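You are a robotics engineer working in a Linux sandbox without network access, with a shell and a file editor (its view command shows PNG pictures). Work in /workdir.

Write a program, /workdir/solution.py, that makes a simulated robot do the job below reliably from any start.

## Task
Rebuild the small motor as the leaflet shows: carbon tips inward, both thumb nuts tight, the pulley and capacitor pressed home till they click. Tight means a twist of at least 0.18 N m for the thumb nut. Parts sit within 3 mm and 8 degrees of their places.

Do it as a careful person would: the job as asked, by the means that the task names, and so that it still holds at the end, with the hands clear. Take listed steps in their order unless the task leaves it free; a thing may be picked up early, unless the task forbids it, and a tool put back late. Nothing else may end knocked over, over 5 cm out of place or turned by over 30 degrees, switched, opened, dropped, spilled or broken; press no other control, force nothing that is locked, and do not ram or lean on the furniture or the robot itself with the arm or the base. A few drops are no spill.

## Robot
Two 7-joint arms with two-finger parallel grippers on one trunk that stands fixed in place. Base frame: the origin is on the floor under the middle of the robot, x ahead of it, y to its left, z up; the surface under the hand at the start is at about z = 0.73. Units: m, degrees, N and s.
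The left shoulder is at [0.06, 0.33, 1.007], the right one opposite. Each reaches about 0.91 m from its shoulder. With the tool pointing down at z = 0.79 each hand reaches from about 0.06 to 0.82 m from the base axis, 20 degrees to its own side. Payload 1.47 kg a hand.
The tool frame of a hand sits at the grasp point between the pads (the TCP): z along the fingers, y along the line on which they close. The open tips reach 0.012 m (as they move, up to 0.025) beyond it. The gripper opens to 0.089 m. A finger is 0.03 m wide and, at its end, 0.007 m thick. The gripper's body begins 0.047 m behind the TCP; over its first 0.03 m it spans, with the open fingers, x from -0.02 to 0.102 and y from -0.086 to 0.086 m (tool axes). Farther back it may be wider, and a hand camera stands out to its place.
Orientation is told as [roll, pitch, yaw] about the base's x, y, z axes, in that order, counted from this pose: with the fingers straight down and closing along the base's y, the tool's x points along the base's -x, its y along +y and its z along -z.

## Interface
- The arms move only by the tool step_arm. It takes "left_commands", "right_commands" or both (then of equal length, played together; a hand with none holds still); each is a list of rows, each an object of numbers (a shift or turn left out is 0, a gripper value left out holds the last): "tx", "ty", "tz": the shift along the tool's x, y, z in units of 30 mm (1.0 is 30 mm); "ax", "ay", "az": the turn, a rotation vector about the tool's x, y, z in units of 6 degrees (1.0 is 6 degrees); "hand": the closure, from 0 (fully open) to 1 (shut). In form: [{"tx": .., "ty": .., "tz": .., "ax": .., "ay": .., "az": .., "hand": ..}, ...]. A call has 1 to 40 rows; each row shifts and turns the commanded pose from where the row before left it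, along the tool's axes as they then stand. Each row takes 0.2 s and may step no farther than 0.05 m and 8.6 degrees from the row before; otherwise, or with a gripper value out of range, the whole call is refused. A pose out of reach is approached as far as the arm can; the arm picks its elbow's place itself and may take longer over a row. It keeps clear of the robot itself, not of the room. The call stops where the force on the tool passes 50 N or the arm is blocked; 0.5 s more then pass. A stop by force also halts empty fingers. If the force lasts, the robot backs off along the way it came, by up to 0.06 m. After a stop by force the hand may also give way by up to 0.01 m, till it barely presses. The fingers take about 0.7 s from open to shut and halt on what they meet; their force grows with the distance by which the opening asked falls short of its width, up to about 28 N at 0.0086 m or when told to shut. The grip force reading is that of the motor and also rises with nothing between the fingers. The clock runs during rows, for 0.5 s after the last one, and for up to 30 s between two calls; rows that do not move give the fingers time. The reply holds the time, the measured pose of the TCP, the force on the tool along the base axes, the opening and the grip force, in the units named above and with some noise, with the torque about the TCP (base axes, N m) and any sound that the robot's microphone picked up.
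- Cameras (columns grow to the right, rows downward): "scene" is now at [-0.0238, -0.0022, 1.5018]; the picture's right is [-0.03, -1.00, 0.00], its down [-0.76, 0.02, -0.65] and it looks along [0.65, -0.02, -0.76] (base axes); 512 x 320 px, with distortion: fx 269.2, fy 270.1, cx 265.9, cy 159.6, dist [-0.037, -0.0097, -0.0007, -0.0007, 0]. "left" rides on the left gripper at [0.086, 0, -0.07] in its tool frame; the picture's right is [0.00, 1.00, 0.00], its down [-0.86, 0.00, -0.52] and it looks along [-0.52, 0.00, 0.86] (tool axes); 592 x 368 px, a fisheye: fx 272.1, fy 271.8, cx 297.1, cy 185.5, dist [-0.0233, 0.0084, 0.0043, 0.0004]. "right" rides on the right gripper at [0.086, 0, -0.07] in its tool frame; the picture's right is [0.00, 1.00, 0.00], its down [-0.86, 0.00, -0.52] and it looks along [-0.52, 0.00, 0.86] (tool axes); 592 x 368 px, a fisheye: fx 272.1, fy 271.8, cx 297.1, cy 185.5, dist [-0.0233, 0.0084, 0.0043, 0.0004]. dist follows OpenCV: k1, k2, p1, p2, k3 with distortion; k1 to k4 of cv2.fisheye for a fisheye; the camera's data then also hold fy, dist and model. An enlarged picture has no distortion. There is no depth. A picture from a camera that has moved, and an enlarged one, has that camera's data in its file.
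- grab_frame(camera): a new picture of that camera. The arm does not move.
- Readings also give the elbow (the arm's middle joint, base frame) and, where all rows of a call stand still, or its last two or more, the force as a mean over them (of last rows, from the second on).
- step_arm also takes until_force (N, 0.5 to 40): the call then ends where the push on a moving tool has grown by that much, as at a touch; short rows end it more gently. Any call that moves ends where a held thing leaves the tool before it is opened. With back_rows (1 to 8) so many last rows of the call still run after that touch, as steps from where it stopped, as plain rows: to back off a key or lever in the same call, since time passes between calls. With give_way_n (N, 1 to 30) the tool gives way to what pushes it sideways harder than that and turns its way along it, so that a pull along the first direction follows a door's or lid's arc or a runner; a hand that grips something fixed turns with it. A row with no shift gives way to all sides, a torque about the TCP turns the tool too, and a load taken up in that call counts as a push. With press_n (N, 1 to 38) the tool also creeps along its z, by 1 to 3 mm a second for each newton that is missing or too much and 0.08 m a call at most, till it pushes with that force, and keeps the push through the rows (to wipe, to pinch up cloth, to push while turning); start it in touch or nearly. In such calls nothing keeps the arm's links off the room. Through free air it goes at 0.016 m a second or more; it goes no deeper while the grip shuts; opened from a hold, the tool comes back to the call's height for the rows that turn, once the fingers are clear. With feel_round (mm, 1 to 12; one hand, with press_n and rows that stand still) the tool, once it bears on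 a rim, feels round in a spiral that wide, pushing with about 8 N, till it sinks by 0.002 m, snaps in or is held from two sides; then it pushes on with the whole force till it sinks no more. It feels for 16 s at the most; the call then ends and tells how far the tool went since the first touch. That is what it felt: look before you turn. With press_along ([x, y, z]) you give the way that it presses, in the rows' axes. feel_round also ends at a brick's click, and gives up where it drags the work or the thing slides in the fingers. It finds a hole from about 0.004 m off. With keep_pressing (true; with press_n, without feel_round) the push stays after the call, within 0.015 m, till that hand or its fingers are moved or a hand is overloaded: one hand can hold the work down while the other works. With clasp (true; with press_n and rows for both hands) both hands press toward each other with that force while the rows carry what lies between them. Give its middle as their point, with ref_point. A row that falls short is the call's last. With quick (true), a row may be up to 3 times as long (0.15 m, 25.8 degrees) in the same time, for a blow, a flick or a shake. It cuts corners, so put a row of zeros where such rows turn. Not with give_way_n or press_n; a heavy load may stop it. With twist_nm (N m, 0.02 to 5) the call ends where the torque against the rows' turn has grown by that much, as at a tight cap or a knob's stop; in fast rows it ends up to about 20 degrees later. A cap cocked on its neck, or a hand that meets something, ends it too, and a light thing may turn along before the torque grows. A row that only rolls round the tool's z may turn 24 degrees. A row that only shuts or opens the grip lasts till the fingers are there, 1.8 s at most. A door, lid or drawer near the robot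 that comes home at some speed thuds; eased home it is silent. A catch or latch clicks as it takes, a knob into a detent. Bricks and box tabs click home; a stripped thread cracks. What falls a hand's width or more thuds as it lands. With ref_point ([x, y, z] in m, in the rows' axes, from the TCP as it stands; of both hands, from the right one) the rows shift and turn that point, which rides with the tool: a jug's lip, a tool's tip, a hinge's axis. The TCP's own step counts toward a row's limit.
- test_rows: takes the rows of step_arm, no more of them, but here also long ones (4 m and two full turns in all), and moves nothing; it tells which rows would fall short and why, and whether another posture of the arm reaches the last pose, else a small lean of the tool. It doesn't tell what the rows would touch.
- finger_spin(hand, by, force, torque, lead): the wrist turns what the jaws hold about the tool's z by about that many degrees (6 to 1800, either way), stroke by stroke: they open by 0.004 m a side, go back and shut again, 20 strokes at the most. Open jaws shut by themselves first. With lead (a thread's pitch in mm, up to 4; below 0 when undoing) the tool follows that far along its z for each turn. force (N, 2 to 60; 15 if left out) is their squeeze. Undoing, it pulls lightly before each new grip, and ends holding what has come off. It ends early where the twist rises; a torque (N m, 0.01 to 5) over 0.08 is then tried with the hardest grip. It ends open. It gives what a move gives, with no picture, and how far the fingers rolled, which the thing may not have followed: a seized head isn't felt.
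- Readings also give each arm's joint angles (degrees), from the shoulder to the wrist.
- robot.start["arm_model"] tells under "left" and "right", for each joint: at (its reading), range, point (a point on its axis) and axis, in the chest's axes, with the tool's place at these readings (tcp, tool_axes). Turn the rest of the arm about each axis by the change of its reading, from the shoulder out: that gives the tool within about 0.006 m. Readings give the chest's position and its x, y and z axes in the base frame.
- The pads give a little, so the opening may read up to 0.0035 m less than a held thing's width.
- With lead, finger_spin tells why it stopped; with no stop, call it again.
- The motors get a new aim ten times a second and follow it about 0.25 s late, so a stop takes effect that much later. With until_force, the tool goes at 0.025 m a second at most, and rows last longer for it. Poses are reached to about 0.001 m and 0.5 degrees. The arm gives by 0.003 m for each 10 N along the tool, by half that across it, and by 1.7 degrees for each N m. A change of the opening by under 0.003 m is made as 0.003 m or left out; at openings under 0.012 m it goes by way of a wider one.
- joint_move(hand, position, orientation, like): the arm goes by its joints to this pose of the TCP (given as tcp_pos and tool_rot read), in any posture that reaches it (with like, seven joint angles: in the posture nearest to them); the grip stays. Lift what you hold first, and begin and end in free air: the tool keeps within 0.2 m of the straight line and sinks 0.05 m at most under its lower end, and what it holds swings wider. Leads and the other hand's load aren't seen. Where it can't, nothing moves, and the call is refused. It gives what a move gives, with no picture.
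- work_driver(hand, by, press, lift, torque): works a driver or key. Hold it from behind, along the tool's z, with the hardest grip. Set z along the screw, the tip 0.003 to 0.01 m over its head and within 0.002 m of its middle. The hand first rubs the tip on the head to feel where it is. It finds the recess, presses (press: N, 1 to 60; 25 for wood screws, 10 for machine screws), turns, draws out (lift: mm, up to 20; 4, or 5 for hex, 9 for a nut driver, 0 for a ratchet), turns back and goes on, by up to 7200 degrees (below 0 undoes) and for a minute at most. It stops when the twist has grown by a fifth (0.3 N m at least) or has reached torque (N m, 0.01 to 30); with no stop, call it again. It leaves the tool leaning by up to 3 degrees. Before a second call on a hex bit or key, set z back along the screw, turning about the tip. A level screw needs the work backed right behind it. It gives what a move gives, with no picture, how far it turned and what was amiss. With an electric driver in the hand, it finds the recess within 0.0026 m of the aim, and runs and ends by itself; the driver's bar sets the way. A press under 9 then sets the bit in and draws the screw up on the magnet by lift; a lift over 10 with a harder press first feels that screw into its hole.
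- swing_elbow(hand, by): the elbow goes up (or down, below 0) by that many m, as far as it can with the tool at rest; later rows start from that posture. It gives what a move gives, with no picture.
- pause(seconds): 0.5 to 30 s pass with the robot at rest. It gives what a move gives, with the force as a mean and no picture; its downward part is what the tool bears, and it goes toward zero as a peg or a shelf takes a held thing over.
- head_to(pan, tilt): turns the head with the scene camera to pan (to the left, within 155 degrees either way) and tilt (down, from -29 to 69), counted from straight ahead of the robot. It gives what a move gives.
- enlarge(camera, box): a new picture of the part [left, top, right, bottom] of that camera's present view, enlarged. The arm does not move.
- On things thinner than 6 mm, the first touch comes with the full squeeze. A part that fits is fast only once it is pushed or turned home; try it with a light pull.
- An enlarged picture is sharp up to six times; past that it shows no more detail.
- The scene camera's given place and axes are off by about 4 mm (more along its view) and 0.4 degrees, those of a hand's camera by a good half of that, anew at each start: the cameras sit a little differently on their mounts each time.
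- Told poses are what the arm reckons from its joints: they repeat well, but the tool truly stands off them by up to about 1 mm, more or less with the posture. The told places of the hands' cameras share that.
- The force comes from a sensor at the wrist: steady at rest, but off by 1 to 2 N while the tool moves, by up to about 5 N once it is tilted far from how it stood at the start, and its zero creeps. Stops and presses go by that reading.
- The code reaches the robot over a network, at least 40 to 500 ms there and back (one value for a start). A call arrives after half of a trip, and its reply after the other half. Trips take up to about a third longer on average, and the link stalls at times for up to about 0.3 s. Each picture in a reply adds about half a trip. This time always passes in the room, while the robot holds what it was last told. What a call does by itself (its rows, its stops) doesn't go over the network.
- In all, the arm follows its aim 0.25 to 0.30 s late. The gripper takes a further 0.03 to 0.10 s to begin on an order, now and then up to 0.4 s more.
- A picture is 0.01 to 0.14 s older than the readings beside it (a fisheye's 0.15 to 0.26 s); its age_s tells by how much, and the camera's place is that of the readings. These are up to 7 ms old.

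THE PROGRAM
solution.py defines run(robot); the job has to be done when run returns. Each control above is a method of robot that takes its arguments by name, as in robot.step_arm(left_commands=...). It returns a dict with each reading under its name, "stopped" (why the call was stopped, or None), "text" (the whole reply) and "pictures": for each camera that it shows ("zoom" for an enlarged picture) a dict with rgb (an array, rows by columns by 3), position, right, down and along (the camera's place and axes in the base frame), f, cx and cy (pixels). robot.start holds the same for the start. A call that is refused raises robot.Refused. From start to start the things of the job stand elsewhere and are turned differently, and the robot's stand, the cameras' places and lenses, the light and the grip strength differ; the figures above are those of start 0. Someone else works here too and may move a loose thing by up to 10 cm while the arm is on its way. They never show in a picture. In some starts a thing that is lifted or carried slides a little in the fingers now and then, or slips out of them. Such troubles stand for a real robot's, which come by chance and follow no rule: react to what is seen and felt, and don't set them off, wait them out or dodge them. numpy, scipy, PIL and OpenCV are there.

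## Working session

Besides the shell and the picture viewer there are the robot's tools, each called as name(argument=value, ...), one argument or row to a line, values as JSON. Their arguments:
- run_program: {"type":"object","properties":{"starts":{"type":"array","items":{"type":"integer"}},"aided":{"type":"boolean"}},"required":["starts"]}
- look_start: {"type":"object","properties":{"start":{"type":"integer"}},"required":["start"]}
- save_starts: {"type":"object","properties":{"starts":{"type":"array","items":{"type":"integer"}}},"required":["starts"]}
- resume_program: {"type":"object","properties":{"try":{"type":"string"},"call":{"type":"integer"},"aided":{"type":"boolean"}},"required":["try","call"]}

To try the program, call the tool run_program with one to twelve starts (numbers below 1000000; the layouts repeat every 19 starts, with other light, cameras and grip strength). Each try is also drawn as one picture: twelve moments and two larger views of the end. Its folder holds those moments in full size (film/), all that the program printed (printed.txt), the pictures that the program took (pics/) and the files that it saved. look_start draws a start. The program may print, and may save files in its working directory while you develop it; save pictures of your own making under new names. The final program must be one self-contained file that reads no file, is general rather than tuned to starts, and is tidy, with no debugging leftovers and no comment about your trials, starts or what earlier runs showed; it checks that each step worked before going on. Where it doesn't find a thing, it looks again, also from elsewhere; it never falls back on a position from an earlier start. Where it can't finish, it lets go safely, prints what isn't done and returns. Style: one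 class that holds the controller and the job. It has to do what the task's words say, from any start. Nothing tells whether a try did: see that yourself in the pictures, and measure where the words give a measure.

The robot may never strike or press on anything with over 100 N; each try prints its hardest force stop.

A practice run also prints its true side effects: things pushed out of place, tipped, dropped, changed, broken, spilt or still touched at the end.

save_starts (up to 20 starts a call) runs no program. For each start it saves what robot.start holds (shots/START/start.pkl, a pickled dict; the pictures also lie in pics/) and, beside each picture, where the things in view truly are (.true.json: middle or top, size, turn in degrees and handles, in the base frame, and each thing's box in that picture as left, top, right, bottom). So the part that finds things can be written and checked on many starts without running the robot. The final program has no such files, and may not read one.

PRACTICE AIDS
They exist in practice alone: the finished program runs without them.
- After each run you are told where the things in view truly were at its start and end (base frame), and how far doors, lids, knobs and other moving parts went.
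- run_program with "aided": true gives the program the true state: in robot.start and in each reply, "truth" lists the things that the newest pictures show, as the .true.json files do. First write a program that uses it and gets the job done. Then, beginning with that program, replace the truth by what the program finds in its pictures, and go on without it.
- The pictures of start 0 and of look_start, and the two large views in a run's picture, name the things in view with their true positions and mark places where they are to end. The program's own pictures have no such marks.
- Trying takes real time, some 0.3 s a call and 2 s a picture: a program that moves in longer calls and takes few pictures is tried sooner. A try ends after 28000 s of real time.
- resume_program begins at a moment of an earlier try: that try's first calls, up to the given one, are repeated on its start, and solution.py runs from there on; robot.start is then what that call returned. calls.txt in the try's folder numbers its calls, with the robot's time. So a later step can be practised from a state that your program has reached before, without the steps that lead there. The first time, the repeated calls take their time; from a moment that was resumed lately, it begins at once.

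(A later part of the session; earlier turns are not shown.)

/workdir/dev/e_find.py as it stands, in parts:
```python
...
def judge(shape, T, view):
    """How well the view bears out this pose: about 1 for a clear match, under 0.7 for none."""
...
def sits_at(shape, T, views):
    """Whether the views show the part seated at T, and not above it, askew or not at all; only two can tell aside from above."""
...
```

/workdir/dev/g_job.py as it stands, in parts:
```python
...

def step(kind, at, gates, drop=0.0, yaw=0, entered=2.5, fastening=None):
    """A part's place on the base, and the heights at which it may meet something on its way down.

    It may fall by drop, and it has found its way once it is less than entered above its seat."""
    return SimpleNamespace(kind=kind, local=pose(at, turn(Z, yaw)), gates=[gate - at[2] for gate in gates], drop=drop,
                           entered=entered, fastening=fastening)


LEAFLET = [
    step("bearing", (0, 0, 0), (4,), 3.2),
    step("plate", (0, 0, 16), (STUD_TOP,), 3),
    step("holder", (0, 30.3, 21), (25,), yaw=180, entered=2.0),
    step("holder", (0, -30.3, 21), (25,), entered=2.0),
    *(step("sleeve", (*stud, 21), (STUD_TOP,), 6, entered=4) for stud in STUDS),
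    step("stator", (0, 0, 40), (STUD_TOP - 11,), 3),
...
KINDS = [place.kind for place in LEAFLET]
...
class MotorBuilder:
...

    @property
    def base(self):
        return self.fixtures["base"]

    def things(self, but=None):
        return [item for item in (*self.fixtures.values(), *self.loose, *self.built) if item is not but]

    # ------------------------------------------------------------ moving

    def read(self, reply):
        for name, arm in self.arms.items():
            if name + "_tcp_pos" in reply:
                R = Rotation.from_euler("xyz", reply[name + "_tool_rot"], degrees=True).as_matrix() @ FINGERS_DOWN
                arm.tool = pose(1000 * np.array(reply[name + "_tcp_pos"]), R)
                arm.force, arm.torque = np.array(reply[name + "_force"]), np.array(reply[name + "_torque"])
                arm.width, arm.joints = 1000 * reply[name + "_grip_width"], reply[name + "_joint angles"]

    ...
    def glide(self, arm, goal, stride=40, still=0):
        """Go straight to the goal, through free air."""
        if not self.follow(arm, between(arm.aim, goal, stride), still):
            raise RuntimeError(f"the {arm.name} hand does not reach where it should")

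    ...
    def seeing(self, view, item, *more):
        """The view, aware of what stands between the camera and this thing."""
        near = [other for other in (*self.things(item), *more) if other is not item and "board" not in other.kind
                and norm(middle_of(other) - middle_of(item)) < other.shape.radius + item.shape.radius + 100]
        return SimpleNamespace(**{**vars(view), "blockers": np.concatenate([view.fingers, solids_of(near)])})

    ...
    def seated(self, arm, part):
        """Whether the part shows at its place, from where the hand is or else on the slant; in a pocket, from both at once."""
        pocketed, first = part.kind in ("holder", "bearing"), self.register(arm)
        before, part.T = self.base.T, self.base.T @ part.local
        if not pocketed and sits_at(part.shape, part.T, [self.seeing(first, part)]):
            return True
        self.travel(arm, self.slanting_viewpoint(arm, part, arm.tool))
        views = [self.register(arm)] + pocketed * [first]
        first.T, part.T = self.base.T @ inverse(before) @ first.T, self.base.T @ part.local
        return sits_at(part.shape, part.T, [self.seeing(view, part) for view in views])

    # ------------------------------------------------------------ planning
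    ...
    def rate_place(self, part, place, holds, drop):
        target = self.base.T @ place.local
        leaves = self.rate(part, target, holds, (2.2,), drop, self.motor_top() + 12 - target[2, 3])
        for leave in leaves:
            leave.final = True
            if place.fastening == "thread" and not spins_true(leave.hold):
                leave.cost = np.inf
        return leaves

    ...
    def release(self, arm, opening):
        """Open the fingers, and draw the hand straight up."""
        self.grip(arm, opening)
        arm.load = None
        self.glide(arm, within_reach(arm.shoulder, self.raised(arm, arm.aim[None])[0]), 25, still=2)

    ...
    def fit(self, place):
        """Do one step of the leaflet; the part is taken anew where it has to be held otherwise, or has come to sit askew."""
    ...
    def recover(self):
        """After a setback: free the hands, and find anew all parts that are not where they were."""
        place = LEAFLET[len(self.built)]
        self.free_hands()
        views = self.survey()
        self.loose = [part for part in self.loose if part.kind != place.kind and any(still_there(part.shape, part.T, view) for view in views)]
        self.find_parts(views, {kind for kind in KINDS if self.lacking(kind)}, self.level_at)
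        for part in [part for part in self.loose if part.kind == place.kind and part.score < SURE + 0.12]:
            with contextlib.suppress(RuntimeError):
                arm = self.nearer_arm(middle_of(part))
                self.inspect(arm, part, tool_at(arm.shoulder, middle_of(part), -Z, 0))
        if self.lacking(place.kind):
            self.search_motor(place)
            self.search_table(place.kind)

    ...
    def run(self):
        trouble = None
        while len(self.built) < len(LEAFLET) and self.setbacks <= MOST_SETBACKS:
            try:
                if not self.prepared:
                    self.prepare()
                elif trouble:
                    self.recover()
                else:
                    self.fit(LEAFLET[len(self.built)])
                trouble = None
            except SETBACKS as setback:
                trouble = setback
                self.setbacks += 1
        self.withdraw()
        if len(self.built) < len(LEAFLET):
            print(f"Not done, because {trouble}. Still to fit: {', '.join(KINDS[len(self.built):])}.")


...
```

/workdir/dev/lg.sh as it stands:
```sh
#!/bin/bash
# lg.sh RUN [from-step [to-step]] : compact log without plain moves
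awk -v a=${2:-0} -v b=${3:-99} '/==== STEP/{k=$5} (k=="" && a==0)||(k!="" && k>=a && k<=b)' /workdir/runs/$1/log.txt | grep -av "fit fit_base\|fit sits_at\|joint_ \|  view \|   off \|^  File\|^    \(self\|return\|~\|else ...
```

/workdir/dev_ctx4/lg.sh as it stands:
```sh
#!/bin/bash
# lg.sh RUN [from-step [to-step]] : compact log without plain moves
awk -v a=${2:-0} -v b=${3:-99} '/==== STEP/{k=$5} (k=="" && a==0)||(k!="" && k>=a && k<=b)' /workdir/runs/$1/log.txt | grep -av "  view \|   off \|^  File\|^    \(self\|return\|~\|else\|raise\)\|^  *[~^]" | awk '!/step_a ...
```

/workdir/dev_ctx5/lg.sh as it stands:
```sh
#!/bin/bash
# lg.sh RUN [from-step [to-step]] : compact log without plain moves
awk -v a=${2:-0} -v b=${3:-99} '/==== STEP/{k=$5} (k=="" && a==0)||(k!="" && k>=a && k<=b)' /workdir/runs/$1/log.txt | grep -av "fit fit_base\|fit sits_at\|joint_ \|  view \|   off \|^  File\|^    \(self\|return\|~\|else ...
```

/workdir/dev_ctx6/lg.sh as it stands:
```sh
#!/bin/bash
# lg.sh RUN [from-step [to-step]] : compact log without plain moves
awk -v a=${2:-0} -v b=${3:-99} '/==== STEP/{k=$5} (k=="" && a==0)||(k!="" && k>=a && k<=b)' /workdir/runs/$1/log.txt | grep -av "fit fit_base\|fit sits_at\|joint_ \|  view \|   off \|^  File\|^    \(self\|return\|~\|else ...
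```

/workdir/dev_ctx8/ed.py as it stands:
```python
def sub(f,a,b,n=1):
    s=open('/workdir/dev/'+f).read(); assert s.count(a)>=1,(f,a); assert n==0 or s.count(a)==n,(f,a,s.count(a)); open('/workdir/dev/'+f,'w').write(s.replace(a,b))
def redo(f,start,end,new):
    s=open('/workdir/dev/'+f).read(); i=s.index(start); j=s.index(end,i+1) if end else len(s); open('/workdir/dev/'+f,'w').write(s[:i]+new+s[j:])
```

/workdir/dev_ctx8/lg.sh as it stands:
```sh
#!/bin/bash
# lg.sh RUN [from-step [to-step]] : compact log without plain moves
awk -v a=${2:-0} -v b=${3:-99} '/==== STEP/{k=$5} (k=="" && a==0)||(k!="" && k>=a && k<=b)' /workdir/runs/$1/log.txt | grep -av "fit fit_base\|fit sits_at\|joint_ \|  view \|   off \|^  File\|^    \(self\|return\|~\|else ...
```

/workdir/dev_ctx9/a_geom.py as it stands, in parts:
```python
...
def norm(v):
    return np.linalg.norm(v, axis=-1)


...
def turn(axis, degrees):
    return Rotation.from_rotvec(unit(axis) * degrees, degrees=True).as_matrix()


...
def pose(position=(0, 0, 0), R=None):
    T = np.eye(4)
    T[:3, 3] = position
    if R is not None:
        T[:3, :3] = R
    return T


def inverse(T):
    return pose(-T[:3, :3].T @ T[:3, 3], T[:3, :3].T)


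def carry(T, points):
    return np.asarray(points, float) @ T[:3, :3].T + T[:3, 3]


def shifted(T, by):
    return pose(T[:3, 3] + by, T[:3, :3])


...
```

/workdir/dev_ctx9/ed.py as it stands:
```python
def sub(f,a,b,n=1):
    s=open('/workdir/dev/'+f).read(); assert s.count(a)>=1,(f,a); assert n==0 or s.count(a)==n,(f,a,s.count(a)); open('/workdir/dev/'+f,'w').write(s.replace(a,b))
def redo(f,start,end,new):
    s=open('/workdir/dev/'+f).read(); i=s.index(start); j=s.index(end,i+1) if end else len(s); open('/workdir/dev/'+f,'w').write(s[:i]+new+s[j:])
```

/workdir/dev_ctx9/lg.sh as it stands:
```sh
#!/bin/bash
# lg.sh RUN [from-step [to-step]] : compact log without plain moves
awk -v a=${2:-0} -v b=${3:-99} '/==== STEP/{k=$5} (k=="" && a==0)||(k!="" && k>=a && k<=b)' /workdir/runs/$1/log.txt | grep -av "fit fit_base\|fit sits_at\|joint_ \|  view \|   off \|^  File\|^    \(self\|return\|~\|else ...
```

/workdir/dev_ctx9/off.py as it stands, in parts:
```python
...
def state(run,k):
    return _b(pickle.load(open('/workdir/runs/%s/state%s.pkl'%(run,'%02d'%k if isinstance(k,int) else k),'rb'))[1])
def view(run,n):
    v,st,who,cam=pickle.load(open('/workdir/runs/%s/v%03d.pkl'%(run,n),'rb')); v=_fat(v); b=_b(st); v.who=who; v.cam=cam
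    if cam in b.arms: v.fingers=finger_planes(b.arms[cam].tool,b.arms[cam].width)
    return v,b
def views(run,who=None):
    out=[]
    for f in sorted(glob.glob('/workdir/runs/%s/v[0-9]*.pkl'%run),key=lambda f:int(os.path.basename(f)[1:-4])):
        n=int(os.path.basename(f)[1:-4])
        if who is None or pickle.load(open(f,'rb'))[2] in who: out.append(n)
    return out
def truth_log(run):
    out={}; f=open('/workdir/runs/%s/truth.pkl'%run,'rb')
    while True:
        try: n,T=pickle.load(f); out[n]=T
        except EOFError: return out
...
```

View /tmp/m.png

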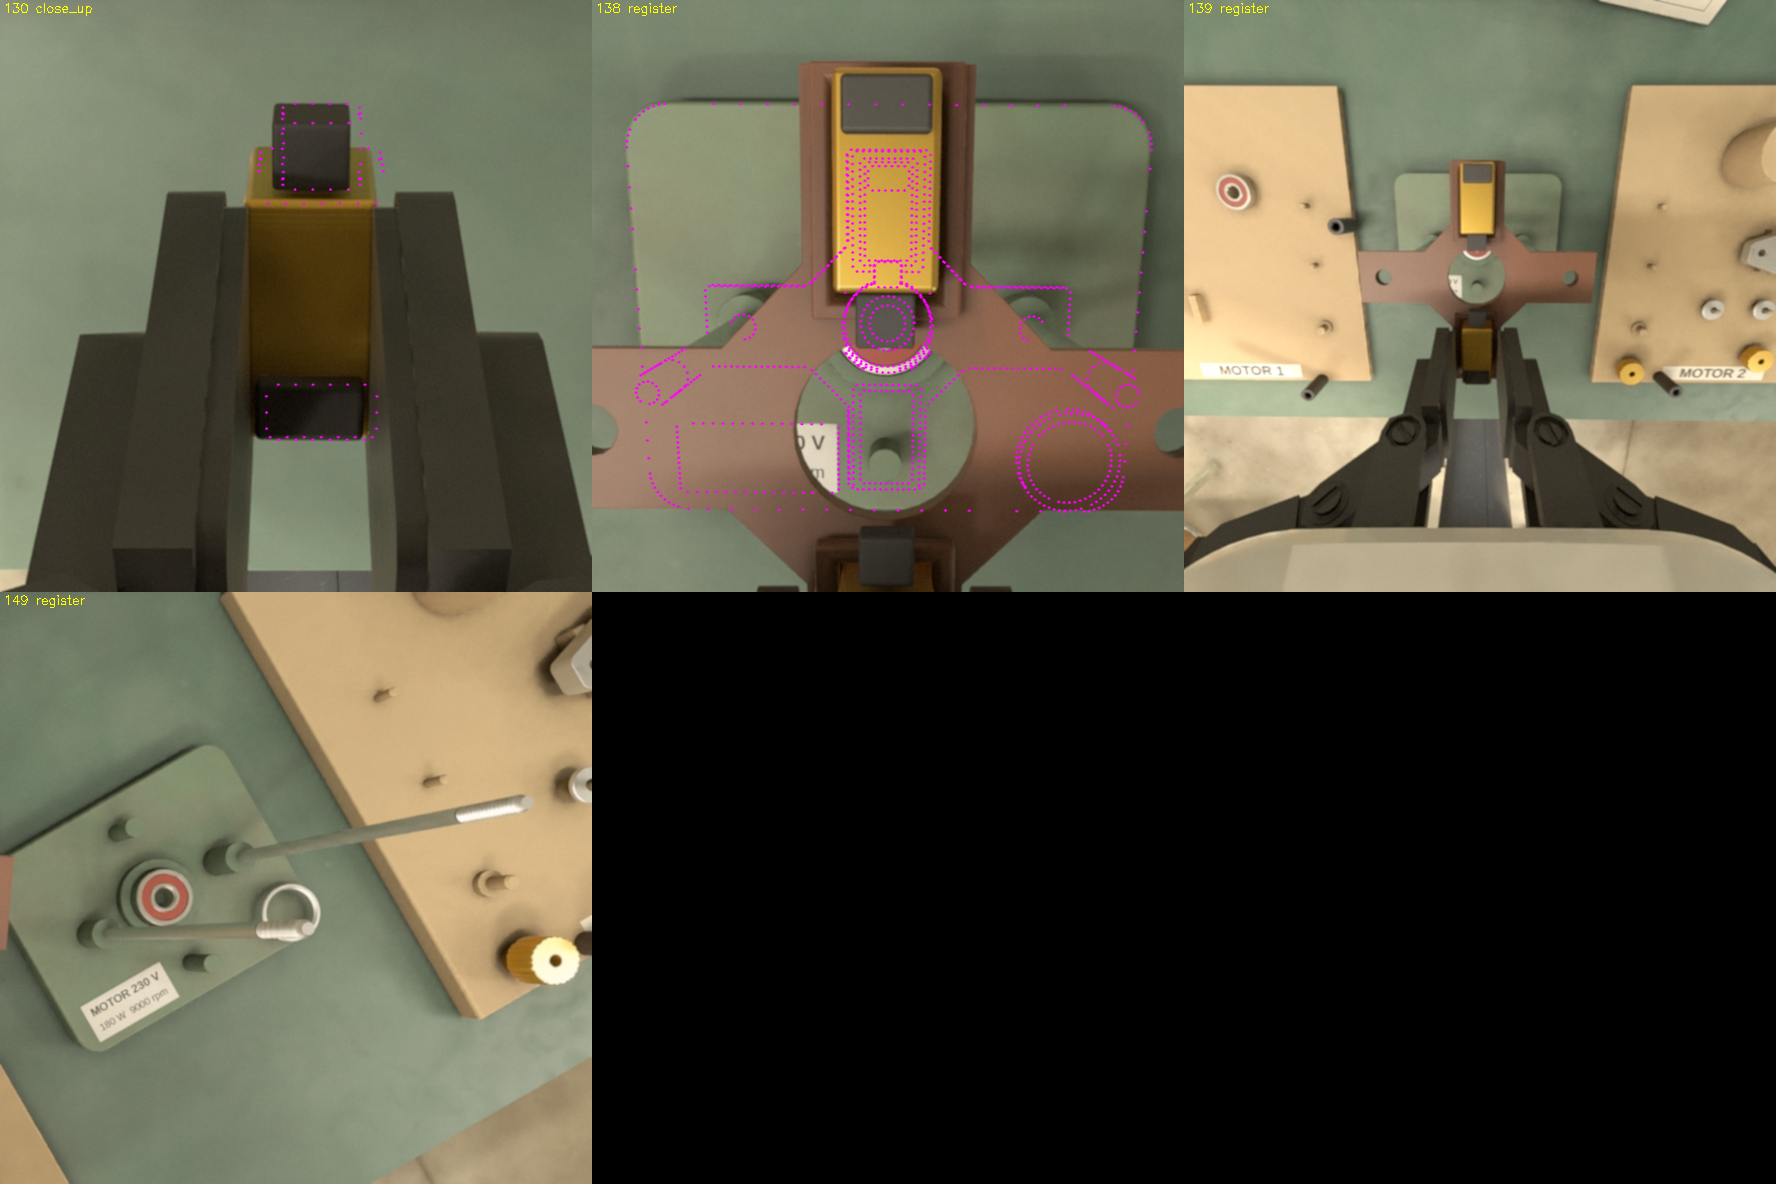

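```bash
cd /workdir; cat dev/f_plan.py; grep -n "def plate_features" -A14 dev/d_parts.py; grep -n "def holder_features" -A10 dev/d_parts.py
```

```text
# ---------------------------------------------------------------- the gripper and what it must clear

WIDEST = 88.9
CAMERA = pose((86, 0, -70), np.array([[0, -0.856, -0.517], [1, 0, 0], [0, -0.517, 0.856]]))
MARGINS = (1.5, 4, 9, 45)   # by how much the layers of a height map are widened


def fingertip(width):
    """How far the tips reach beyond the TCP at this opening."""
    return np.sqrt(55 ** 2 - (width / 2 - 9) ** 2) - 29.9


def gripper_boxes(width):
    """Boxes (x0, x1, y0, y1, z0, z1) round the fingers, their links, the body, the camera and the wrist."""
    y, tip = width / 2, fingertip(width)
    finger = [(-16, 16, y, y + 7, tip - 40, tip), (-10, 10, y, y + 13, tip - 40, tip - 8),
              (-14, 14, y + 2, y + 17.5, tip - 52, tip - 38), (-8, 8, y + 8, y + 33, tip - 68, tip - 48),
              (-9, 9, y + 24, min(y + 57, 93), -76, tip - 56), (-14, 14, min(14, y + 4), max(26, y + 17), -76, tip - 44)]
    body = [(-23, 29, -53, 53, -70, -46), (-30, 34, -53, 53, -95, -70), (-39, 39, -53, 53, -160, -95),
            (-58, -33, -18, 18, -122, -82), (74, 109, -15, 15, -101, -64), (30, 55, -7, 7, -128, -101), (55, 90, -7, 7, -118, -87),
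            (-52, 52, -52, 52, -280, -160)]
    return np.array(finger + [(x0, x1, -y1, -y0, z0, z1) for x0, x1, y0, y1, z0, z1 in finger] + body)


@functools.cache
def gripper_points(width):
    """Points on those faces of the gripper that can look downward: close-set on the fingers, wider apart on the rest."""
    boxes, fingers, rest = gripper_boxes(width), [], []
    for box in boxes:
        step, points = (4.5, fingers) if box[5] > -40 else (9, rest)
        axes = [np.linspace(a, b, int((b - a) / step + 0.99) + 1) for a, b in box.reshape(3, 2)]
        grid = np.array(list(itertools.product(*axes)))
        grid = grid[(grid[:, 2] == box[5]) | (grid[:, 0] == box[0]) | (grid[:, 0] == box[1])]
        points.append(grid[box_depth(boxes, grid) < 0.1])
    return np.vstack(fingers), np.vstack(rest)


def box_depth(boxes, points):
    """How deep each point lies in the boxes."""
    return np.minimum(points[:, None] - boxes[:, 0::2], boxes[:, 1::2] - points[:, None]).min(2).max(1)


def finger_planes(tool, width):
    boxes = gripper_boxes(width - 1.6)[:13]
    return planes_at(tool, np.array([prism_planes(rectangle(*box[:4]), *box[4:]) for box in boxes]))


def height_map(things, middle, half, floor=TABLE, margins=MARGINS, cell=1.0):
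    """The heights of the things, seen from above round the middle, in one layer for each margin."""
    size = int(2 * half / cell)
    origin = np.asarray(middle[:2]) - half
    heights = np.full((size, size), floor, np.float32)
    for thing in things:
        for planes, corners in zip(planes_at(thing.T, thing.shape.planes), thing.shape.corners):
            spread = (carry(thing.T, corners)[:, :2] - origin) / cell
            (i0, j0), (i1, j1) = (np.clip(bound, 0, size).astype(int) for bound in (spread.min(0), spread.max(0) + 1))
            xs, ys = origin[0] + cell * (np.arange(i0, i1) + 0.5), origin[1] + cell * (np.arange(j0, j1) + 0.5)
            rising = np.where(np.abs(planes[:, 2]) < 1e-4, 1e-4, planes[:, 2])
            bounds = (planes[:, 3] - xs[:, None, None] * planes[:, 0] - ys[:, None] * planes[:, 1]) / rising
            top, bottom = bounds[..., rising > 0].min(2), bounds[..., rising < 0].max(2)
            heights[i0:i1, j0:j1] = np.maximum(heights[i0:i1, j0:j1], np.where(top > bottom, top, floor))
    layers = []
    for margin in margins:
        offsets = cell * np.arange(-int(margin / cell), int(margin / cell) + 1)
        round_off = np.hypot(offsets[:, None], offsets) <= (margin if margin < 20 else np.inf)
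        layers.append(cv2.dilate(heights, round_off.astype(np.uint8)).ravel())
    return SimpleNamespace(origin=origin.astype(np.float32), size=size, cell=cell, layers=np.array(layers))


def height_at(ground, x, y, layers=0):
    i, j = (np.clip((u - start) / ground.cell, 0, ground.size - 1).astype(np.int32) for u, start in zip((x, y), ground.origin))
    return np.take(ground.layers[layers], i * ground.size + j, -1)


def sunk(ground, tools, points, layers=0):
    """How far the tool would have to rise, at each of these poses, for its points to clear the ground."""
    depths = []
    for some in np.array_split(np.asarray(tools, np.float32), len(tools) // 100 + 1):
        x, y, z = some[:, :3, :3].transpose(1, 0, 2) @ points.T.astype(np.float32) + some[:, :3, 3].T[..., None]
        depths.append((height_at(ground, x, y, layers) - z).max(-1))
    return np.concatenate(depths, -1)


# ---------------------------------------------------------------- the arm's reach

LONGEST = 645               # from the shoulder to the wrist joint
SHORTEST = 200              # the same, seen from above


def posture(shoulder, tools):
    """For tool poses: the wrist joint's place, its distance from the shoulder, and the roll of the last joint."""
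    along = tools[..., :3, 2]
    flange = tools[..., :3, 3] - 247 * along
    outward = unit((flange - shoulder) * (1, 1, 0))
    ahead = unit(np.cross(np.cross(outward, Z), along))
    wrist = flange - 76 * ahead
    roll = np.arctan2(np.sum(np.cross(tools[..., :3, 0], ahead) * along, -1), np.sum(ahead * tools[..., :3, 0], -1))
    return wrist, norm(wrist - shoulder), np.degrees(roll)


def tool_at(shoulder, position, along, roll):
    """The tool pose with this place, direction of the fingers and roll of the last joint."""
    outward = unit((position - 247 * along - shoulder) * (1, 1, 0))
    x = turn(along, -roll) @ unit(np.cross(np.cross(outward, Z), along))
    return pose(position, np.c_[x, np.cross(along, x), along])


def easy_joints(shoulder, tool):
    """Roughly the joint angles with which the arm takes this pose with its elbow up and nothing twisted."""
    wrist, stretch, roll = posture(shoulder, tool)
    corner = lambda a, b, c: np.degrees(np.arccos(np.clip((a * a + b * b - c * c) / (2 * a * b), -1, 1)))
    side, out = np.sign(shoulder[1]), wrist - shoulder
    upper, elbow = angle_between(out, Z) - corner(298, stretch, 351) - 10, 202 - corner(298, 351, stretch)
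    azimuth, lean = np.degrees([np.arctan2(out[1], out[0]), np.arctan2(tool[:2, 2] @ unit(out[:2]), -tool[2, 2])])
    return [float(angle) for angle in (-side * azimuth, upper, 0, elbow, 0, 180 - upper - elbow - lean, side * roll)]


def twisted(joints):
    """Whether the arm has drifted into a posture that shortens its reach or brings the elbow down."""
    return joints[1] > 80 or abs(joints[2]) > 90 or abs(joints[4]) > 100


def strain(shoulder, tools, rise=0.0):
    """How awkward these poses are for the arm, which must also get this much higher; infinite if out of reach."""
    wrist, stretch, roll = posture(shoulder, tools)
    stretch, out = np.maximum(stretch, norm(wrist + rise * Z - shoulder)), norm((wrist - shoulder)[..., :2])
    apart = norm((tools[..., :3, 3] - 200 * tools[..., :3, 2] - shoulder * (1, -1, 1))[..., :2])     # from the other shoulder
    cost = np.maximum(stretch - 590, 0) / 25 + (np.maximum(320 - out, 0) + np.maximum(420 - apart, 0)) / 50 + 0.8 * (roll / 150) ** 2
    free = (out > SHORTEST) & (apart > 330) & (wrist[..., 0] > shoulder[0])
    return np.where(free & (stretch < LONGEST) & (np.abs(roll) < 158), cost, np.inf)


def within_reach(shoulder, tool):
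    """The tool pose, drawn in towards the shoulder or pushed out from it as far as need be."""
    inward = unit((shoulder - tool[:3, 3]) * (1, 1, 0))
    for _ in range(6):
        wrist, stretch, _ = posture(shoulder, tool)
        tool = shifted(tool, inward * (max(stretch - LONGEST, 0) - max(SHORTEST - norm((wrist - shoulder)[:2]), 0)))
    return tool


def leaning_out(shoulder, tool, pivot):
    """The tool pose, with its fingers turned outward about the pivot as little as brings it within reach."""
    axis = unit(np.cross(pivot - shoulder, Z))
    tools = [pose(pivot, turn(axis, lean)) @ pose(-pivot) @ tool for lean in np.arange(0, 8, 0.5)]
    return next((T for T in tools if posture(shoulder, T)[1] < LONGEST - 2), tools[-1])


def between(start, end, stride, swing=7.5):
    """Poses along the straight way from start to end, at most stride mm and swing degrees apart."""
    step = difference(end, start)
    count = int(max(norm(step[:3]) / stride, np.degrees(norm(step[3:])) / swing) + 0.999) or 1
    return [nudged(start, step * (k + 1) / count) for k in range(count)]


def rows_through(poses, opening):
    """The rows of step_arm that lead from the first pose through the others."""
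    steps = [inverse(a) @ b for a, b in itertools.pairwise(poses)]
    numbers = [(*step[:3, 3] / 30, *rotvec(step[:3, :3]) / 6, np.clip(1 - opening / WIDEST, 0, 1)) for step in steps]
    return [dict(zip(("tx", "ty", "tz", "ax", "ay", "az", "hand"), map(float, row))) for row in numbers]


# ---------------------------------------------------------------- grasps

def grip(closing, width, low, high, cost=0.0):
    """Two opposite faces, width apart; low and high are corners of the flat or line midway between them."""
    axes = [np.linspace(a, b, int(abs(b - a) / 1.5) + 1) for a, b in zip(low, high)]
    return SimpleNamespace(closing=np.array(closing, float), width=width, cost=cost, points=np.array(list(itertools.product(*axes))))


GRIPS = {
    "bearing": [grip(Y, 30, (0, 0, 0.5), (0, 0, 8.5))],
    "plate": [grip(X, 22, (0, s * 24, 0), (0, s * 45, 5)) for s in (1, -1)]
             + [grip(Y, 22, (s * 24, 0, 0), (s * 49, 0, 5), 1.5) for s in (1, -1)],
    "holder": [grip(X, 12, (0, -11.5, 0.5), (0, 11.5, 14.5)), grip(Y, 30.2, (-3.5, 3.1, 7), (3.5, 3.1, 12), 1.0),
               grip(Z, 16.5, (-5, -11, 8.25), (5, -5, 8.25), 1.0), grip(Z, 14.5, (-5.5, 0, 7.4), (5.5, 11.5, 7.4), 1.0)],
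    "sleeve": [grip(Y, 14, (0, 0, 1), (0, 0, 29)), grip(Z, 30, (-5, -5, 15), (5, 5, 15), 1.0)],
    "stator": [grip(Y, 58, (-23, 0, 11), (23, 0, 35)), grip(Z, 24, (30, -8, 23), (46, 8, 23), 4.0)],
    "rotor": [grip(Y, 10, (0, 0, 94), (0, 0, 140)), grip(Y, 39, (0, 0, 51), (0, 0, 75))],
    "fan": [grip(Y, 54, (0, 0, 0), (0, 0, 10))],
    "bracket": [grip(Y, 44, (-12, 0, 0), (12, 0, 8))] + [grip(turn(Z, a) @ X, 39.8, (0, 0, 8), (0, 0, 13), 1.0) for a in range(0, 180, 30)],
    "washer": [grip(Y, 20, (0, 0, 0), (0, 0, 2))],
    "nut": [grip(Y, 25.6, (0, 0, 6), (0, 0, 15.5)), grip(Z, 16, (-5, -5, 8), (5, 5, 8), 1.0)],
    "capacitor": [grip(Y, 24, (0, 0, 1), (0, 0, 38.5)), grip(Z, 42, (-7, -7, 21), (7, 7, 21), 1.0)],
    "pulley": [grip(Y, 30, (0, 0, 5.5), (0, 0, 20)), grip(Z, 20, (-6, -6, 10), (6, 6, 10), 1.0)],
}
# After how many degrees about its axis a part is as good as before, and the height of those that are alike both ways up.
PERIODS = {"plate": 180, "holder": 360, "stator": 180, "bracket": 180}
REVERSIBLE = {"bearing": 9, "sleeve": 30, "stator": 46, "washer": 2}
REGRASP = 5.0               # the cost of setting a part down to take it anew


def twins(kind, T, step=15):
    """All poses in which the part is the same as at T; of a round one, the first has its y level."""
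    if kind not in PERIODS and norm(T[:2, 2]) > 0.05:
        level = unit(np.cross(Z, T[:3, 2]))
        T = pose(T[:3, 3], np.c_[np.cross(level, T[:3, 2]), level, T[:3, 2]])
    ways = [T] + ([T @ pose(REVERSIBLE[kind] * Z, turn(Y, 180))] if kind in REVERSIBLE else [])
    return np.array([way @ pose(R=turn(Z, a)) for way in ways for a in range(0, 360, PERIODS.get(kind, step))])


@functools.cache
def grasps(kind):
    """All sound ways to hold the part: the tool's pose in the part's frame, the opening, and a cost."""
    found, skin = [], thinned(SHAPES[kind].skin, 600)
    for faces in GRIPS[kind]:
        tip, boxes = fingertip(faces.width), gripper_boxes(faces.width + 1.2)[[0, 2, 6, 8, 12]]
        middle, extent = faces.points.mean(0), norm(np.ptp(faces.points, axis=0))
        endwise, keyed = abs(faces.closing[2]) > 0.5, kind in PERIODS
        leans = (0,) if endwise and not keyed else range(-90, 91, 15) if kind in REVERSIBLE else range(-180, 180, 15)
        for side, lean in itertools.product((1, -1) if keyed or endwise else (1,), leans):
            along = turn(faces.closing, lean) @ (X if endwise else -Z)
            R = np.c_[np.cross(side * faces.closing, along), side * faces.closing, along]
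            flat = (faces.points - middle) @ R
            offsets = (0, -10, 10) if lean % 90 == 0 or keyed else (0, -6, 6, -9.5, 9.5, -13, 13)
            for offset, bite in itertools.product(offsets, (3.5, 4.5, 6, 7.5, 10, 14, 20, 28)):
                x, behind = flat[:, 0] + offset, flat[:, 2].min() + bite - flat[:, 2]
                inward = np.minimum(15.5 - np.abs(x), np.minimum(behind - 1, 38 - behind))
                held = inward > 0
                if inward.max() < 2.4 or bite > np.ptp(flat[:, 2]) + 5:
                    continue
                span = norm(np.ptp(flat[held], axis=0))
                T = pose(middle + R @ (-offset, 0, flat[:, 2].min() + bite - tip), R)
                if span < min(0.3 * extent, 6) or box_depth(boxes, carry(inverse(T), skin)).max() > 0:
                    continue
                weak = 3 * max(0, 1 - inward.max() / 6) + 2.5 * max(0, 1 - span / min(extent, 22))
                cost = faces.cost + weak + 0.03 * abs(offset)
                found.append(SimpleNamespace(T=T, width=faces.width, cost=cost, pivot=faces.points[held].mean(0), grazing=False))
    if kind == "nut":
        found += [reaching_hold(hold, lean) for hold in filter(spins_true, found) for lean in (-6, -3, 3, 6)]
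    return found + [corner_hold(lean) for lean in (-30, 30, 45, 55) if kind == "washer"]


def spins_true(hold):
    """Whether a nut in this hold turns about the tool's axis, with the fingertips clear of the bearing beside it."""
    return hold.T[2, 2] < -0.99 and norm(hold.T[:2, 3] + 20 * hold.T[:2, 2]) < 3 and hold.T[2, 3] - fingertip(hold.width) > 8.5


def reaching_hold(hold, lean):
    """The hold with a slight lean, for a stud that is too far off for an upright hand."""
    T = pose(hold.pivot, turn(Y, lean)) @ pose(-hold.pivot) @ hold.T
    return SimpleNamespace(**{**vars(hold), "T": T, "cost": hold.cost + 2 + abs(lean)})


def corner_hold(lean):
    """A washer that lies flat is too low for the pads' blunt ends, but not for their corners, grazing the ground."""
    R = turn(Y, lean) @ FINGERS_DOWN
    T = pose(2.3 * Z - R @ (-15 * np.sign(R[2, 0]), 0, fingertip(20) - 1), R)
    return SimpleNamespace(T=T, width=20, cost=5.5 if lean > 40 else 8.0, pivot=Z, grazing=True)


def rate_poses(tools, width, slack, ground, own, drop=0.0):
    """Costs of tool poses for taking or leaving a part, and how far above its place the part must be let go."""
    lean, roll = np.degrees(np.arcsin(np.clip(tools[:, 2, :2], -1, 1))).T
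    cost = 0.7 * (lean / 45) ** 2 + 0.6 * np.maximum(-lean / 45, 0) + (roll / 20) ** 2
    cost[(tools[:, 2, 2] > -0.2) | (np.abs(roll) > 42)] = np.inf
    lift, live = np.zeros(len(tools)), np.isfinite(cost)
    tips = np.array([(x, y * width / 2, fingertip(width)) for x in (-16, 16) for y in (-1, 1)], np.float32)
    live[live] = sunk(ground, tools[live], tips) < drop - 0.6
    (opened, rest), (closed, links) = gripper_points(round(width + 2 * slack)), gripper_points(round(width))
    live[live] = sunk(own, tools[live], np.vstack([opened, rest[rest[:, 2] > -80]])) < 0
    depths = np.maximum(sunk(ground, tools[live], np.vstack([opened, closed]), [0, 1, 2]),
                        sunk(ground, tools[live], np.unique(np.vstack([rest, links]), axis=0), [1, 1, 2]))
    lift[live] = np.maximum(depths[0] + 0.6, 0)
    tight = np.clip(depths[1:] - lift[live], 0, 3) / 3
    cost[live] += np.where(lift[live] <= drop, 0.3 * lift[live] + 1.6 * tight[0] + 0.5 * tight[1], np.inf)
    return np.where(live, cost, np.inf), lift


def rate_grasps(kind, T, holds, things, shoulders, slacks, drop, rise, misses, near):
    """For each hand and each way to hold the part, the best tool pose with the part at T among the things.

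    The open pads pass the part by the first of the slacks that will do; poses like the misses or unlike near cost more."""
    shape, alike = SHAPES[kind], twins(kind, T)
    middle = carry(T, shape.middle)
    ground = height_map(things, middle, 330)
    own = height_map([SimpleNamespace(shape=shape, T=T)], middle, shape.radius + 8, 0.0, (1.5,))
    tools = alike @ np.array([hold.T for hold in holds])[:, None]
    widths = np.array([hold.width for hold in holds])[:, None]
    strains = {}
    for name, shoulder in shoulders.items():
        x, y, z = np.moveaxis(posture(shoulder, tools)[0], -1, 0)
        strains[name] = np.where(height_at(ground, x, y, 3) < z - 60, strain(shoulder, tools, rise), np.inf)
    reached = np.isfinite(np.min(list(strains.values()), 0))
    costs, (lifts, openings) = np.full(reached.shape, np.inf), np.zeros((2, *reached.shape))
    for width, (rank, slack) in itertools.product(np.unique(widths), enumerate(slacks)):
        chosen = reached & (widths == width) & np.isinf(costs)
        costs[chosen], lifts[chosen] = rate_poses(tools[chosen], width, slack, ground, own, drop)
        costs[chosen] += 0.7 * rank
        openings[chosen] = min(width + 2 * slack, WIDEST)
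    totals = {name: costs + strains[name] for name in shoulders}
    for name, total in totals.items():
        for miss in misses:
            alike_miss = (np.abs(tools[..., :3, 1] @ miss.tool[:3, 1]) > 0.9) & (tools[..., :3, 2] @ miss.tool[:3, 2] > 0.95)
            total += (2.0 if name == miss.hand else 1.3) * alike_miss
        if near:
            total += 1.5 * ((name != near.hand) | (np.sum(tools[..., :3, :3] * near.tool[:3, :3], (-1, -2)) < 2.978))
    return [SimpleNamespace(cost=total[i, k], tool=tools[i, k], part=alike[k], lift=lifts[i, k], hold=holds[i], hand=name,
                            opening=openings[i, k], final=False)
            for name, total in totals.items() for i, k in enumerate(total.argmin(1))]


def best_pair(takes, leaves):
    """The cost, taking and leaving of the best pair with the same hand and hold."""
    return min(((a.cost + b.cost + a.hold.cost, a, b) for a, b in zip(takes, leaves)), key=lambda pair: pair[0])


def detours(stops, leaves):
    """For each hand and hold, the best leaving at one of the stops, with all that is then still to do in its cost."""
    costs = np.array([[option.cost for option in stop] for stop in stops])
    holding, onward = np.array([leave.hold.cost for leave in leaves]), np.array([leave.cost for leave in leaves])
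    for _ in range(3):
        totals = costs + (costs + holding + onward).min(1)[:, None] + REGRASP
        onward = np.minimum(onward, totals.min(0))
    return [SimpleNamespace(**{**vars(stops[k][i]), "cost": totals[k, i]}) for i, k in enumerate(totals.argmin(0))]
62:def plate_features():
63-    cross = quartered([(50, 11), (22, 11), (11, 22), (11, 46.05)])
64-    f = contour(cross, 0.1) + contour(cross, 4.9) + rim(12.45, 4.9) + rim(12.45, 0.1)
65-    for s, stud in zip((1, -1), STUDS):
66-        f += solid(rectangle(s * 12, s * 50, -11, 11), 0, 5, "brown") + solid(rectangle(-11, 11, s * 12, s * 46.05), 0, 5, "brown")
67-        f += solid([(s * 22, 11), (s * 11, 22), (s * 9, 9)], 0, 5) + solid([(s * 22, -11), (s * 11, -22), (s * 9, -9)], 0, 5)
68-        f += solid(rectangle(-9.3, 9.3, s * 15.2, s * 45.42), 5, 8.86, "brown") + rim(3.4, 4.9, stud) + rim(3.4, 0.1, stud)
69-        f += contour(rectangle(-9.39, 9.39, s * 15.24, s * 45.42), 8.86) + contour(rectangle(-7.4, 7.4, s * 16.9, s * 43.65), 8.86)
70-    return f
71-
72-
73-def holder_features():
74-    """The carbon tip points along +y."""
75-    f = block(rectangle(-5.92, 5.92, -11.8, 11.8), 0.2, 14.65, "brass") + block(rectangle(-3.54, 3.54, 12.2, 18.56), 6.68, 12.3, "black")
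76-    return f + solid(rectangle(-5.05, 5.05, -10.75, -5.05), 15, 16.8, "black") + contour(rectangle(-5.05, 5.05, -10.75, -5.05), 16.8)
73:def holder_features():
74-    """The carbon tip points along +y."""
75-    f = block(rectangle(-5.92, 5.92, -11.8, 11.8), 0.2, 14.65, "brass") + block(rectangle(-3.54, 3.54, 12.2, 18.56), 6.68, 12.3, "black")
76-    return f + solid(rectangle(-5.05, 5.05, -10.75, -5.05), 15, 16.8, "black") + contour(rectangle(-5.05, 5.05, -10.75, -5.05), 16.8)
77-
78-
79-def sleeve_features():
80-    return cylinder(6.98, 0.05, 29.95, "black", bevel=0.16) + rim(4.46, 0.05) + rim(4.46, 29.95)
81-
82-
83-def stator_features():
```

```bash
cd /workdir; W=200 dev/lg.sh 032_start1003 2 3 | grep -av "held sup\|follow\|note\|spots" | cut -c1-230 | head -30; grep -a "fit sits_at holder" runs/032_start1003/log.txt | cut -c1-160
```

```text
[73 217] ==== STEP 2 holder call 73 
[79 242] plan holder 1.4 right w 12 [0. -7. 34.] yaw-87 lean-15 roll-0 c0.3 l0.0 | yaw-180 lean-15 roll0 c1.0 l0.0 
[81 246] step_a r 9 {'until_force': 6} [435. 59.9 763.4] F [0.2 0.6 0.1]  w21.3 
[85 252] sight holder [-1.7 -1. -0. ] [0.1 -0.2 0.6] ERR[-0.6 0.3 0.2] tilt 0.2/0
[87 260] step_a r 21 {'until_force': 8} [593.8 -50.3 807.6] F [0.2 0.4 -0.4]  w12.0 
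[91 267] step_a r 9 {'until_force': 6} [592.5 -50.4 798.7] F [0.1 0.1 0.1]  w12.0 stopped in row 9 (right hand): FORCE
[91 267] SHORT 0.4 gate 4.0 end -2.0 dF [0.2 -0.4 0.4]
[96 275] SITS True 2 ERR[0.5 0.8 0.6] tilt 0.0/0
[96 275] ==== STEP 3 holder call 96 
[102 296] plan holder 1.4 left w 12 [0. -7. 34.] yaw14 lean15 roll-0 c1.3 l0.0 | yaw-180 lean15 roll-0 c0.1 l0.0 
[104 301] step_a l 9 {'until_force': 6} [494.3 55.6 762.7] F [0.3 -0.9 0.2]  w20.7 
[108 310] sight holder [1.2 -0.2 0.3] [-0.1 -0.1 0. ] ERR[0.7 -0.2 -0.5] tilt 0.4/1
[110 317] step_a l 21 {'until_force': 8} [516.4 -49.2 806.8] F [0.1 -0.1 -0.5]  w12.0 
[114 324] step_a l 9 {'until_force': 6} [516.7 -49.9 797.9] F [-1. 0.9 3.1]  w12.0 
[114 324] SHORT 0.1 gate 4.0 end -2.0 dF [-1.1 1. 3.4]
[119 331] SITS True 2 ERR[0.7 0.7 0.6] tilt 0.0/0
[96 275]     fit sits_at holder sup0.89 sc1.03 [585.7 -49.4 765.6] z[-0.011  0.006  1.   ] yaw90.2 d [-0.1 -0.2  0.5] [-0.4 -0.7  0.3]
[96 275]     fit sits_at holder sup0.90 sc1.04 [585.7 -49.4 765.6] z[-0.012  0.006  1.   ] yaw90.2 d [-0.1 -0.2 -2.5] [-0.4 -0.7  0.3]
[96 275]     fit sits_at holder sup0.52 sc0.69 [585.4 -49.  769.6] z[ 0.04  -0.012  0.999] yaw89.1 d [-0.4  0.2 -1.4] [ 0.7  2.3 -0.7]
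[96 275]     fit sits_at holder sup0.88 sc1.03 [585.6 -49.5 765.5] z[-0.009  0.009  1.   ] yaw90.2 d [ 1.2 -0.2 -1.1] [-0.5 -9.5  0.3]
[96 275]     fit sits_at holder sup0.66 sc0.84 [587.  -49.1 766.8] z[-0.1   -0.022  0.995] yaw90.3 d [-0.1  0.2 -0.9] [1.2 3.3 0.5]
[96 275]     fit sits_at holder sup0.84 sc1.01 [585.6 -49.9 765.5] z[-0.009  0.036  0.999] yaw90.0 d [-0.2  0.7 -1.7] [ 6.9 -0.5  0.2]
[96 275]     fit sits_at holder sup0.89 sc1.03 [585.7 -49.3 765.6] z[-0.012 -0.004  1.   ] yaw90.2 d [-0.1 -1.4 -1.6] [-8.8 -0.7  0.3]
[119 331]     fit sits_at holder sup0.88 sc1.15 [525.8 -49.2 764.8] z[-0.008 -0.012  1.   ] yaw-90.4 d [ 0.5  0.1 -0.2] [ 0.7 -0.5 -0.4]
[119 331]     fit sits_at holder sup0.78 sc1.06 [525.8 -47.6 765.7] z[-0.01  -0.121  0.993] yaw-90.4 d [ 0.4  1.7 -2.4] [ 6.9 -0.6 -0.4]
[119 331]     fit sits_at holder sup0.53 sc0.70 [525.7 -49.2 770.6] z[-0.017 -0.006  1.   ] yaw-89.8 d [ 0.4  0.1 -0.4] [ 0.3 -1.   0.2]
[119 331]     fit sits_at holder sup0.89 sc1.15 [525.9 -49.2 764.8] z[-0.01  -0.012  1.   ] yaw-90.4 d [-0.8  0.1 -1.8] [ 0.7  8.4 -0.4]
[119 331]     fit sits_at holder sup0.88 sc1.15 [525.7 -49.2 764.8] z[ 0.    -0.009  1.   ] yaw-90.5 d [ 1.7  0.1 -2.9] [ 0.5 -9.  -0.6]
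[119 331]     fit sits_at holder sup0.76 sc1.04 [525.8 -47.5 765.7] z[-0.016 -0.129  0.991] yaw-90.3 d [ 0.5  0.5 -1.4] [-1.6 -0.9 -0.5]
[119 331]     fit sits_at holder sup0.88 sc1.14 [525.8 -49.2 764.8] z[-0.005 -0.006  1.   ] yaw-90.5 d [ 0.5  1.4 -2.3] [ 9.3 -0.3 -0.5]
```

```bash
cd /workdir; cat > /tmp/t5.py <<'E'
exec(open('/workdir/dev/off.py').read())
import sys
TL=truth_log(sys.argv[1]); last=None
for n in sorted(TL):
    if n<96: continue
    hs=sorted([(tuple(np.round(1000*np.array(t['centre'])).astype(int).tolist()),t['tilt'],t['yaw']) for t in TL[n] if t['name']=='brush holder'])
    hs=[h for h in hs if h[0][0]>570 and h[0][2]>765]
    if hs and hs!=last: print(n,hs); last=hs
E
python /tmp/t5.py 032_start1003; grep -a "==== STEP" runs/032_start1003/log.txt | tr '\n' ';' | sed 's/==== STEP//g'
```

```text
96 [((582, -50, 773), 0, -90.0)]
114 [((582, -50, 774), 0, -90.0)]
116 [((582, -46, 774), 66, -90.0)]
132 [((582, -46, 774), 67, -90.0)]
397 [((582, -47, 774), 68, -90.0)]
422 [((582, -47, 774), 69, -90.0)]
[34 93]  0 bearing call 34 ;[55 172]  1 plate call 55 ;[73 217]  2 holder call 73 ;[96 275]  3 holder call 96 ;[119 331]  4 sleeve call 119 ;[135 369]  5 sleeve call 135 ;[161 423]  6 stator call 161 ;[177 459]  7 rotor call 177 ;[197 511]  8 sleeve call 197 ;[216 552]  9 sleeve call 216 ;[237 602]  10 fan call 237 ;[257 648]  11 bracket call 257 ;[274 688]  12 washer call 274 ;[292 729]  13 washer call 292 ;[335 804]  14 bearing call 335 ;[355 848]  15 nut call 355 ;[373 906]  15 nut call 373 recover;[385 931]  15 nut call 385 ;[404 1114]  16 nut call 404 ;[427 1301]  17 capacitor call 427 ;[437 1337]  17 capacitor call 437 recover;[444 1342]  17 capacitor call 444 ;[471 1418]  18 pulley call 471 ;
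```

```bash
cd /workdir; cat > /tmp/e.py <<'E'
exec(open('/workdir/dev/ed.py').read())
redo('g_job.py','def step(','LEAFLET = [','''def step(kind, at, gates, drop=0.0, yaw=0, entered=2.5, slacks=(2.2,), fastening=None):
    """A part's place on the base, and the heights at which it may meet something on its way down.

    It may fall by drop, it has found its way once it is less than entered above its seat, and the pads leave it by a slack."""
    return SimpleNamespace(kind=kind, local=pose(at, turn(Z, yaw)), gates=[gate - at[2] for gate in gates], drop=drop,
                           entered=entered, slacks=slacks, fastening=fastening)


''')
sub('g_job.py','''    step("holder", (0, 30.3, 21), (25,), yaw=180, entered=2.0),
    step("holder", (0, -30.3, 21), (25,), entered=2.0),
''','''    *(step("holder", (0, y, 21), (25,), yaw=yaw, entered=2.0, slacks=(6, 2.2)) for y, yaw in ((30.3, 180), (-30.3, 0))),
''')
sub('g_job.py','holds, (2.2,), drop,','holds, place.slacks, drop,')
sub('g_job.py','''        """Open the fingers, and draw the hand straight up."""
''','''        """Stop pressing, open the fingers, and draw the hand straight up."""
        if arm.tool[2, 3] > arm.aim[2, 3] + 0.5:
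            self.glide(arm, shifted(arm.aim, (arm.tool[2, 3] + 0.3 - arm.aim[2, 3]) * Z))
''')
sub('g_job.py','''    # ------------------------------------------------------------ moving
''','''    def to_do(self):
        """The places that are still empty, in the leaflet's order."""
        filled = lambda place, item: norm(carry(item.local, item.shape.middle) - carry(place.local, item.shape.middle)) < 8
        return [place for place in LEAFLET if not any(item.kind == place.kind and filled(place, item) for item in self.built)]

    # ------------------------------------------------------------ moving
''')
sub('g_job.py','place = LEAFLET[len(self.built)]','place = self.to_do()[0]')
sub('g_job.py','while len(self.built) < len(LEAFLET) and','while self.to_do() and')
sub('g_job.py','self.fit(LEAFLET[len(self.built)])','self.fit(self.to_do()[0])')
sub('g_job.py','''        if len(self.built) < len(LEAFLET):
            print(f"Not done, because {trouble}. Still to fit: {', '.join(KINDS[len(self.built):])}.")''','''        if self.to_do():
            print(f"Not done, because {trouble}. Still to fit: {', '.join(place.kind for place in self.to_do())}.")''')
sub('g_job.py','''        """Whether the part shows at its place, from where the hand is or else on the slant; in a pocket, from both at once."""
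''','''        """Whether the part shows at its place, from where the hand is or else on the slant; in a pocket, from both at once.

        A holder that has been jolted out of its pocket meanwhile counts as built in no longer."""
''')
sub('g_job.py','''        return sits_at(part.shape, part.T, [self.seeing(view, part) for view in views])
''','''        sits = lambda item: sits_at(item.shape, item.T, [self.seeing(view, item, part) for view in views])
        self.built = [item for item in self.built if not item.kind == part.kind == "holder" or sits(item)]
        return sits(part)
''')
E
python /tmp/e.py; cat > /tmp/t6.py <<'E'
exec(open('/workdir/dev/off.py').read())
sharp_fit=_sharp; sits_at=_sits
import re
for r in sorted(os.path.basename(p) for p in glob.glob('/workdir/runs/0[23]*_start*')):
    if r<'024': continue
    try: log=open(f'/workdir/runs/{r}/log.txt',errors='ignore').read()
    except Exception: continue
    m=re.search(r'==== STEP 4 sleeve call (\d+)',log)
    if not m or '==== STEP 3' not in log: continue
    n=int(m.group(1)); ns=[k for k in views(r,['register']) if k<=n][-2:]
    (first,_),(second,_)=view(r,ns[0]),view(r,ns[1]); b=state(r,4)
    before=view(r,ns[1])[1].base.T
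    first.T=b.base.T@inverse(before)@first.T
    hs=[i for i in b.built if i.kind=='holder']
    res=[]
    for h in hs:
        vs=[b.seeing(v,h) for v in (second,first)]
        res.append((bool(sits_at(h.shape,h.T,vs)),[round(judge(h.shape,h.T,v),2) for v in vs]))
    print(r,ns,res,len(b.to_do()))
E
python /tmp/t6.py
```

```text
024_start76 [133, 135] [(True, [0.73, 0.99]), (True, [0.77, 0.96])] 15
024_start79 [195, 197] [(True, [1.0, 0.96]), (True, [0.73, 0.92])] 15
024_start84 [123, 129] [(True, [0.84, 0.98]), (True, [0.84, 0.94])] 15
024_start85 [122, 124] [(True, [0.76, 1.03]), (True, [0.86, 1.03])] 15
025_start80 [149, 151] [(True, [0.92, 0.94]), (True, [0.96, 1.06])] 15
025_start81 [117, 119] [(True, [0.98, 0.94]), (True, [0.87, 0.9])] 15
025_start82 [126, 128] [(True, [0.94, 0.99]), (True, [0.81, 0.92])] 15
025_start86 [132, 134] [(True, [0.92, 0.89]), (True, [0.65, 0.77])] 15
027_start87 [133, 135] [(True, [0.92, 0.91]), (True, [0.85, 0.79])] 15
027_start88 [121, 123] [(True, [1.04, 0.93]), (True, [1.03, 1.0])] 15
027_start89 [115, 117] [(True, [0.93, 1.01]), (True, [0.75, 0.86])] 15
027_start92 [120, 122] [(True, [0.87, 0.94]), (True, [0.76, 0.86])] 15
028_start78 [136, 138] [(True, [0.96, 0.89]), (True, [0.75, 0.88])] 15
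028_start91 [158, 160] [(True, [1.04, 0.89]), (True, [0.92, 1.01])] 15
028_start93 [130, 132] [(True, [0.86, 1.04]), (True, [0.9, 0.93])] 15
032_start1003 [117, 119] [(True, [0.56, 0.85]), (True, [0.93, 1.06])] 15
032_start1009 [146, 148] [(True, [0.95, 0.89]), (True, [0.74, 0.85])] 15
032_start1021 [137, 139] [(True, [0.99, 0.91]), (True, [0.97, 1.06])] 15
```

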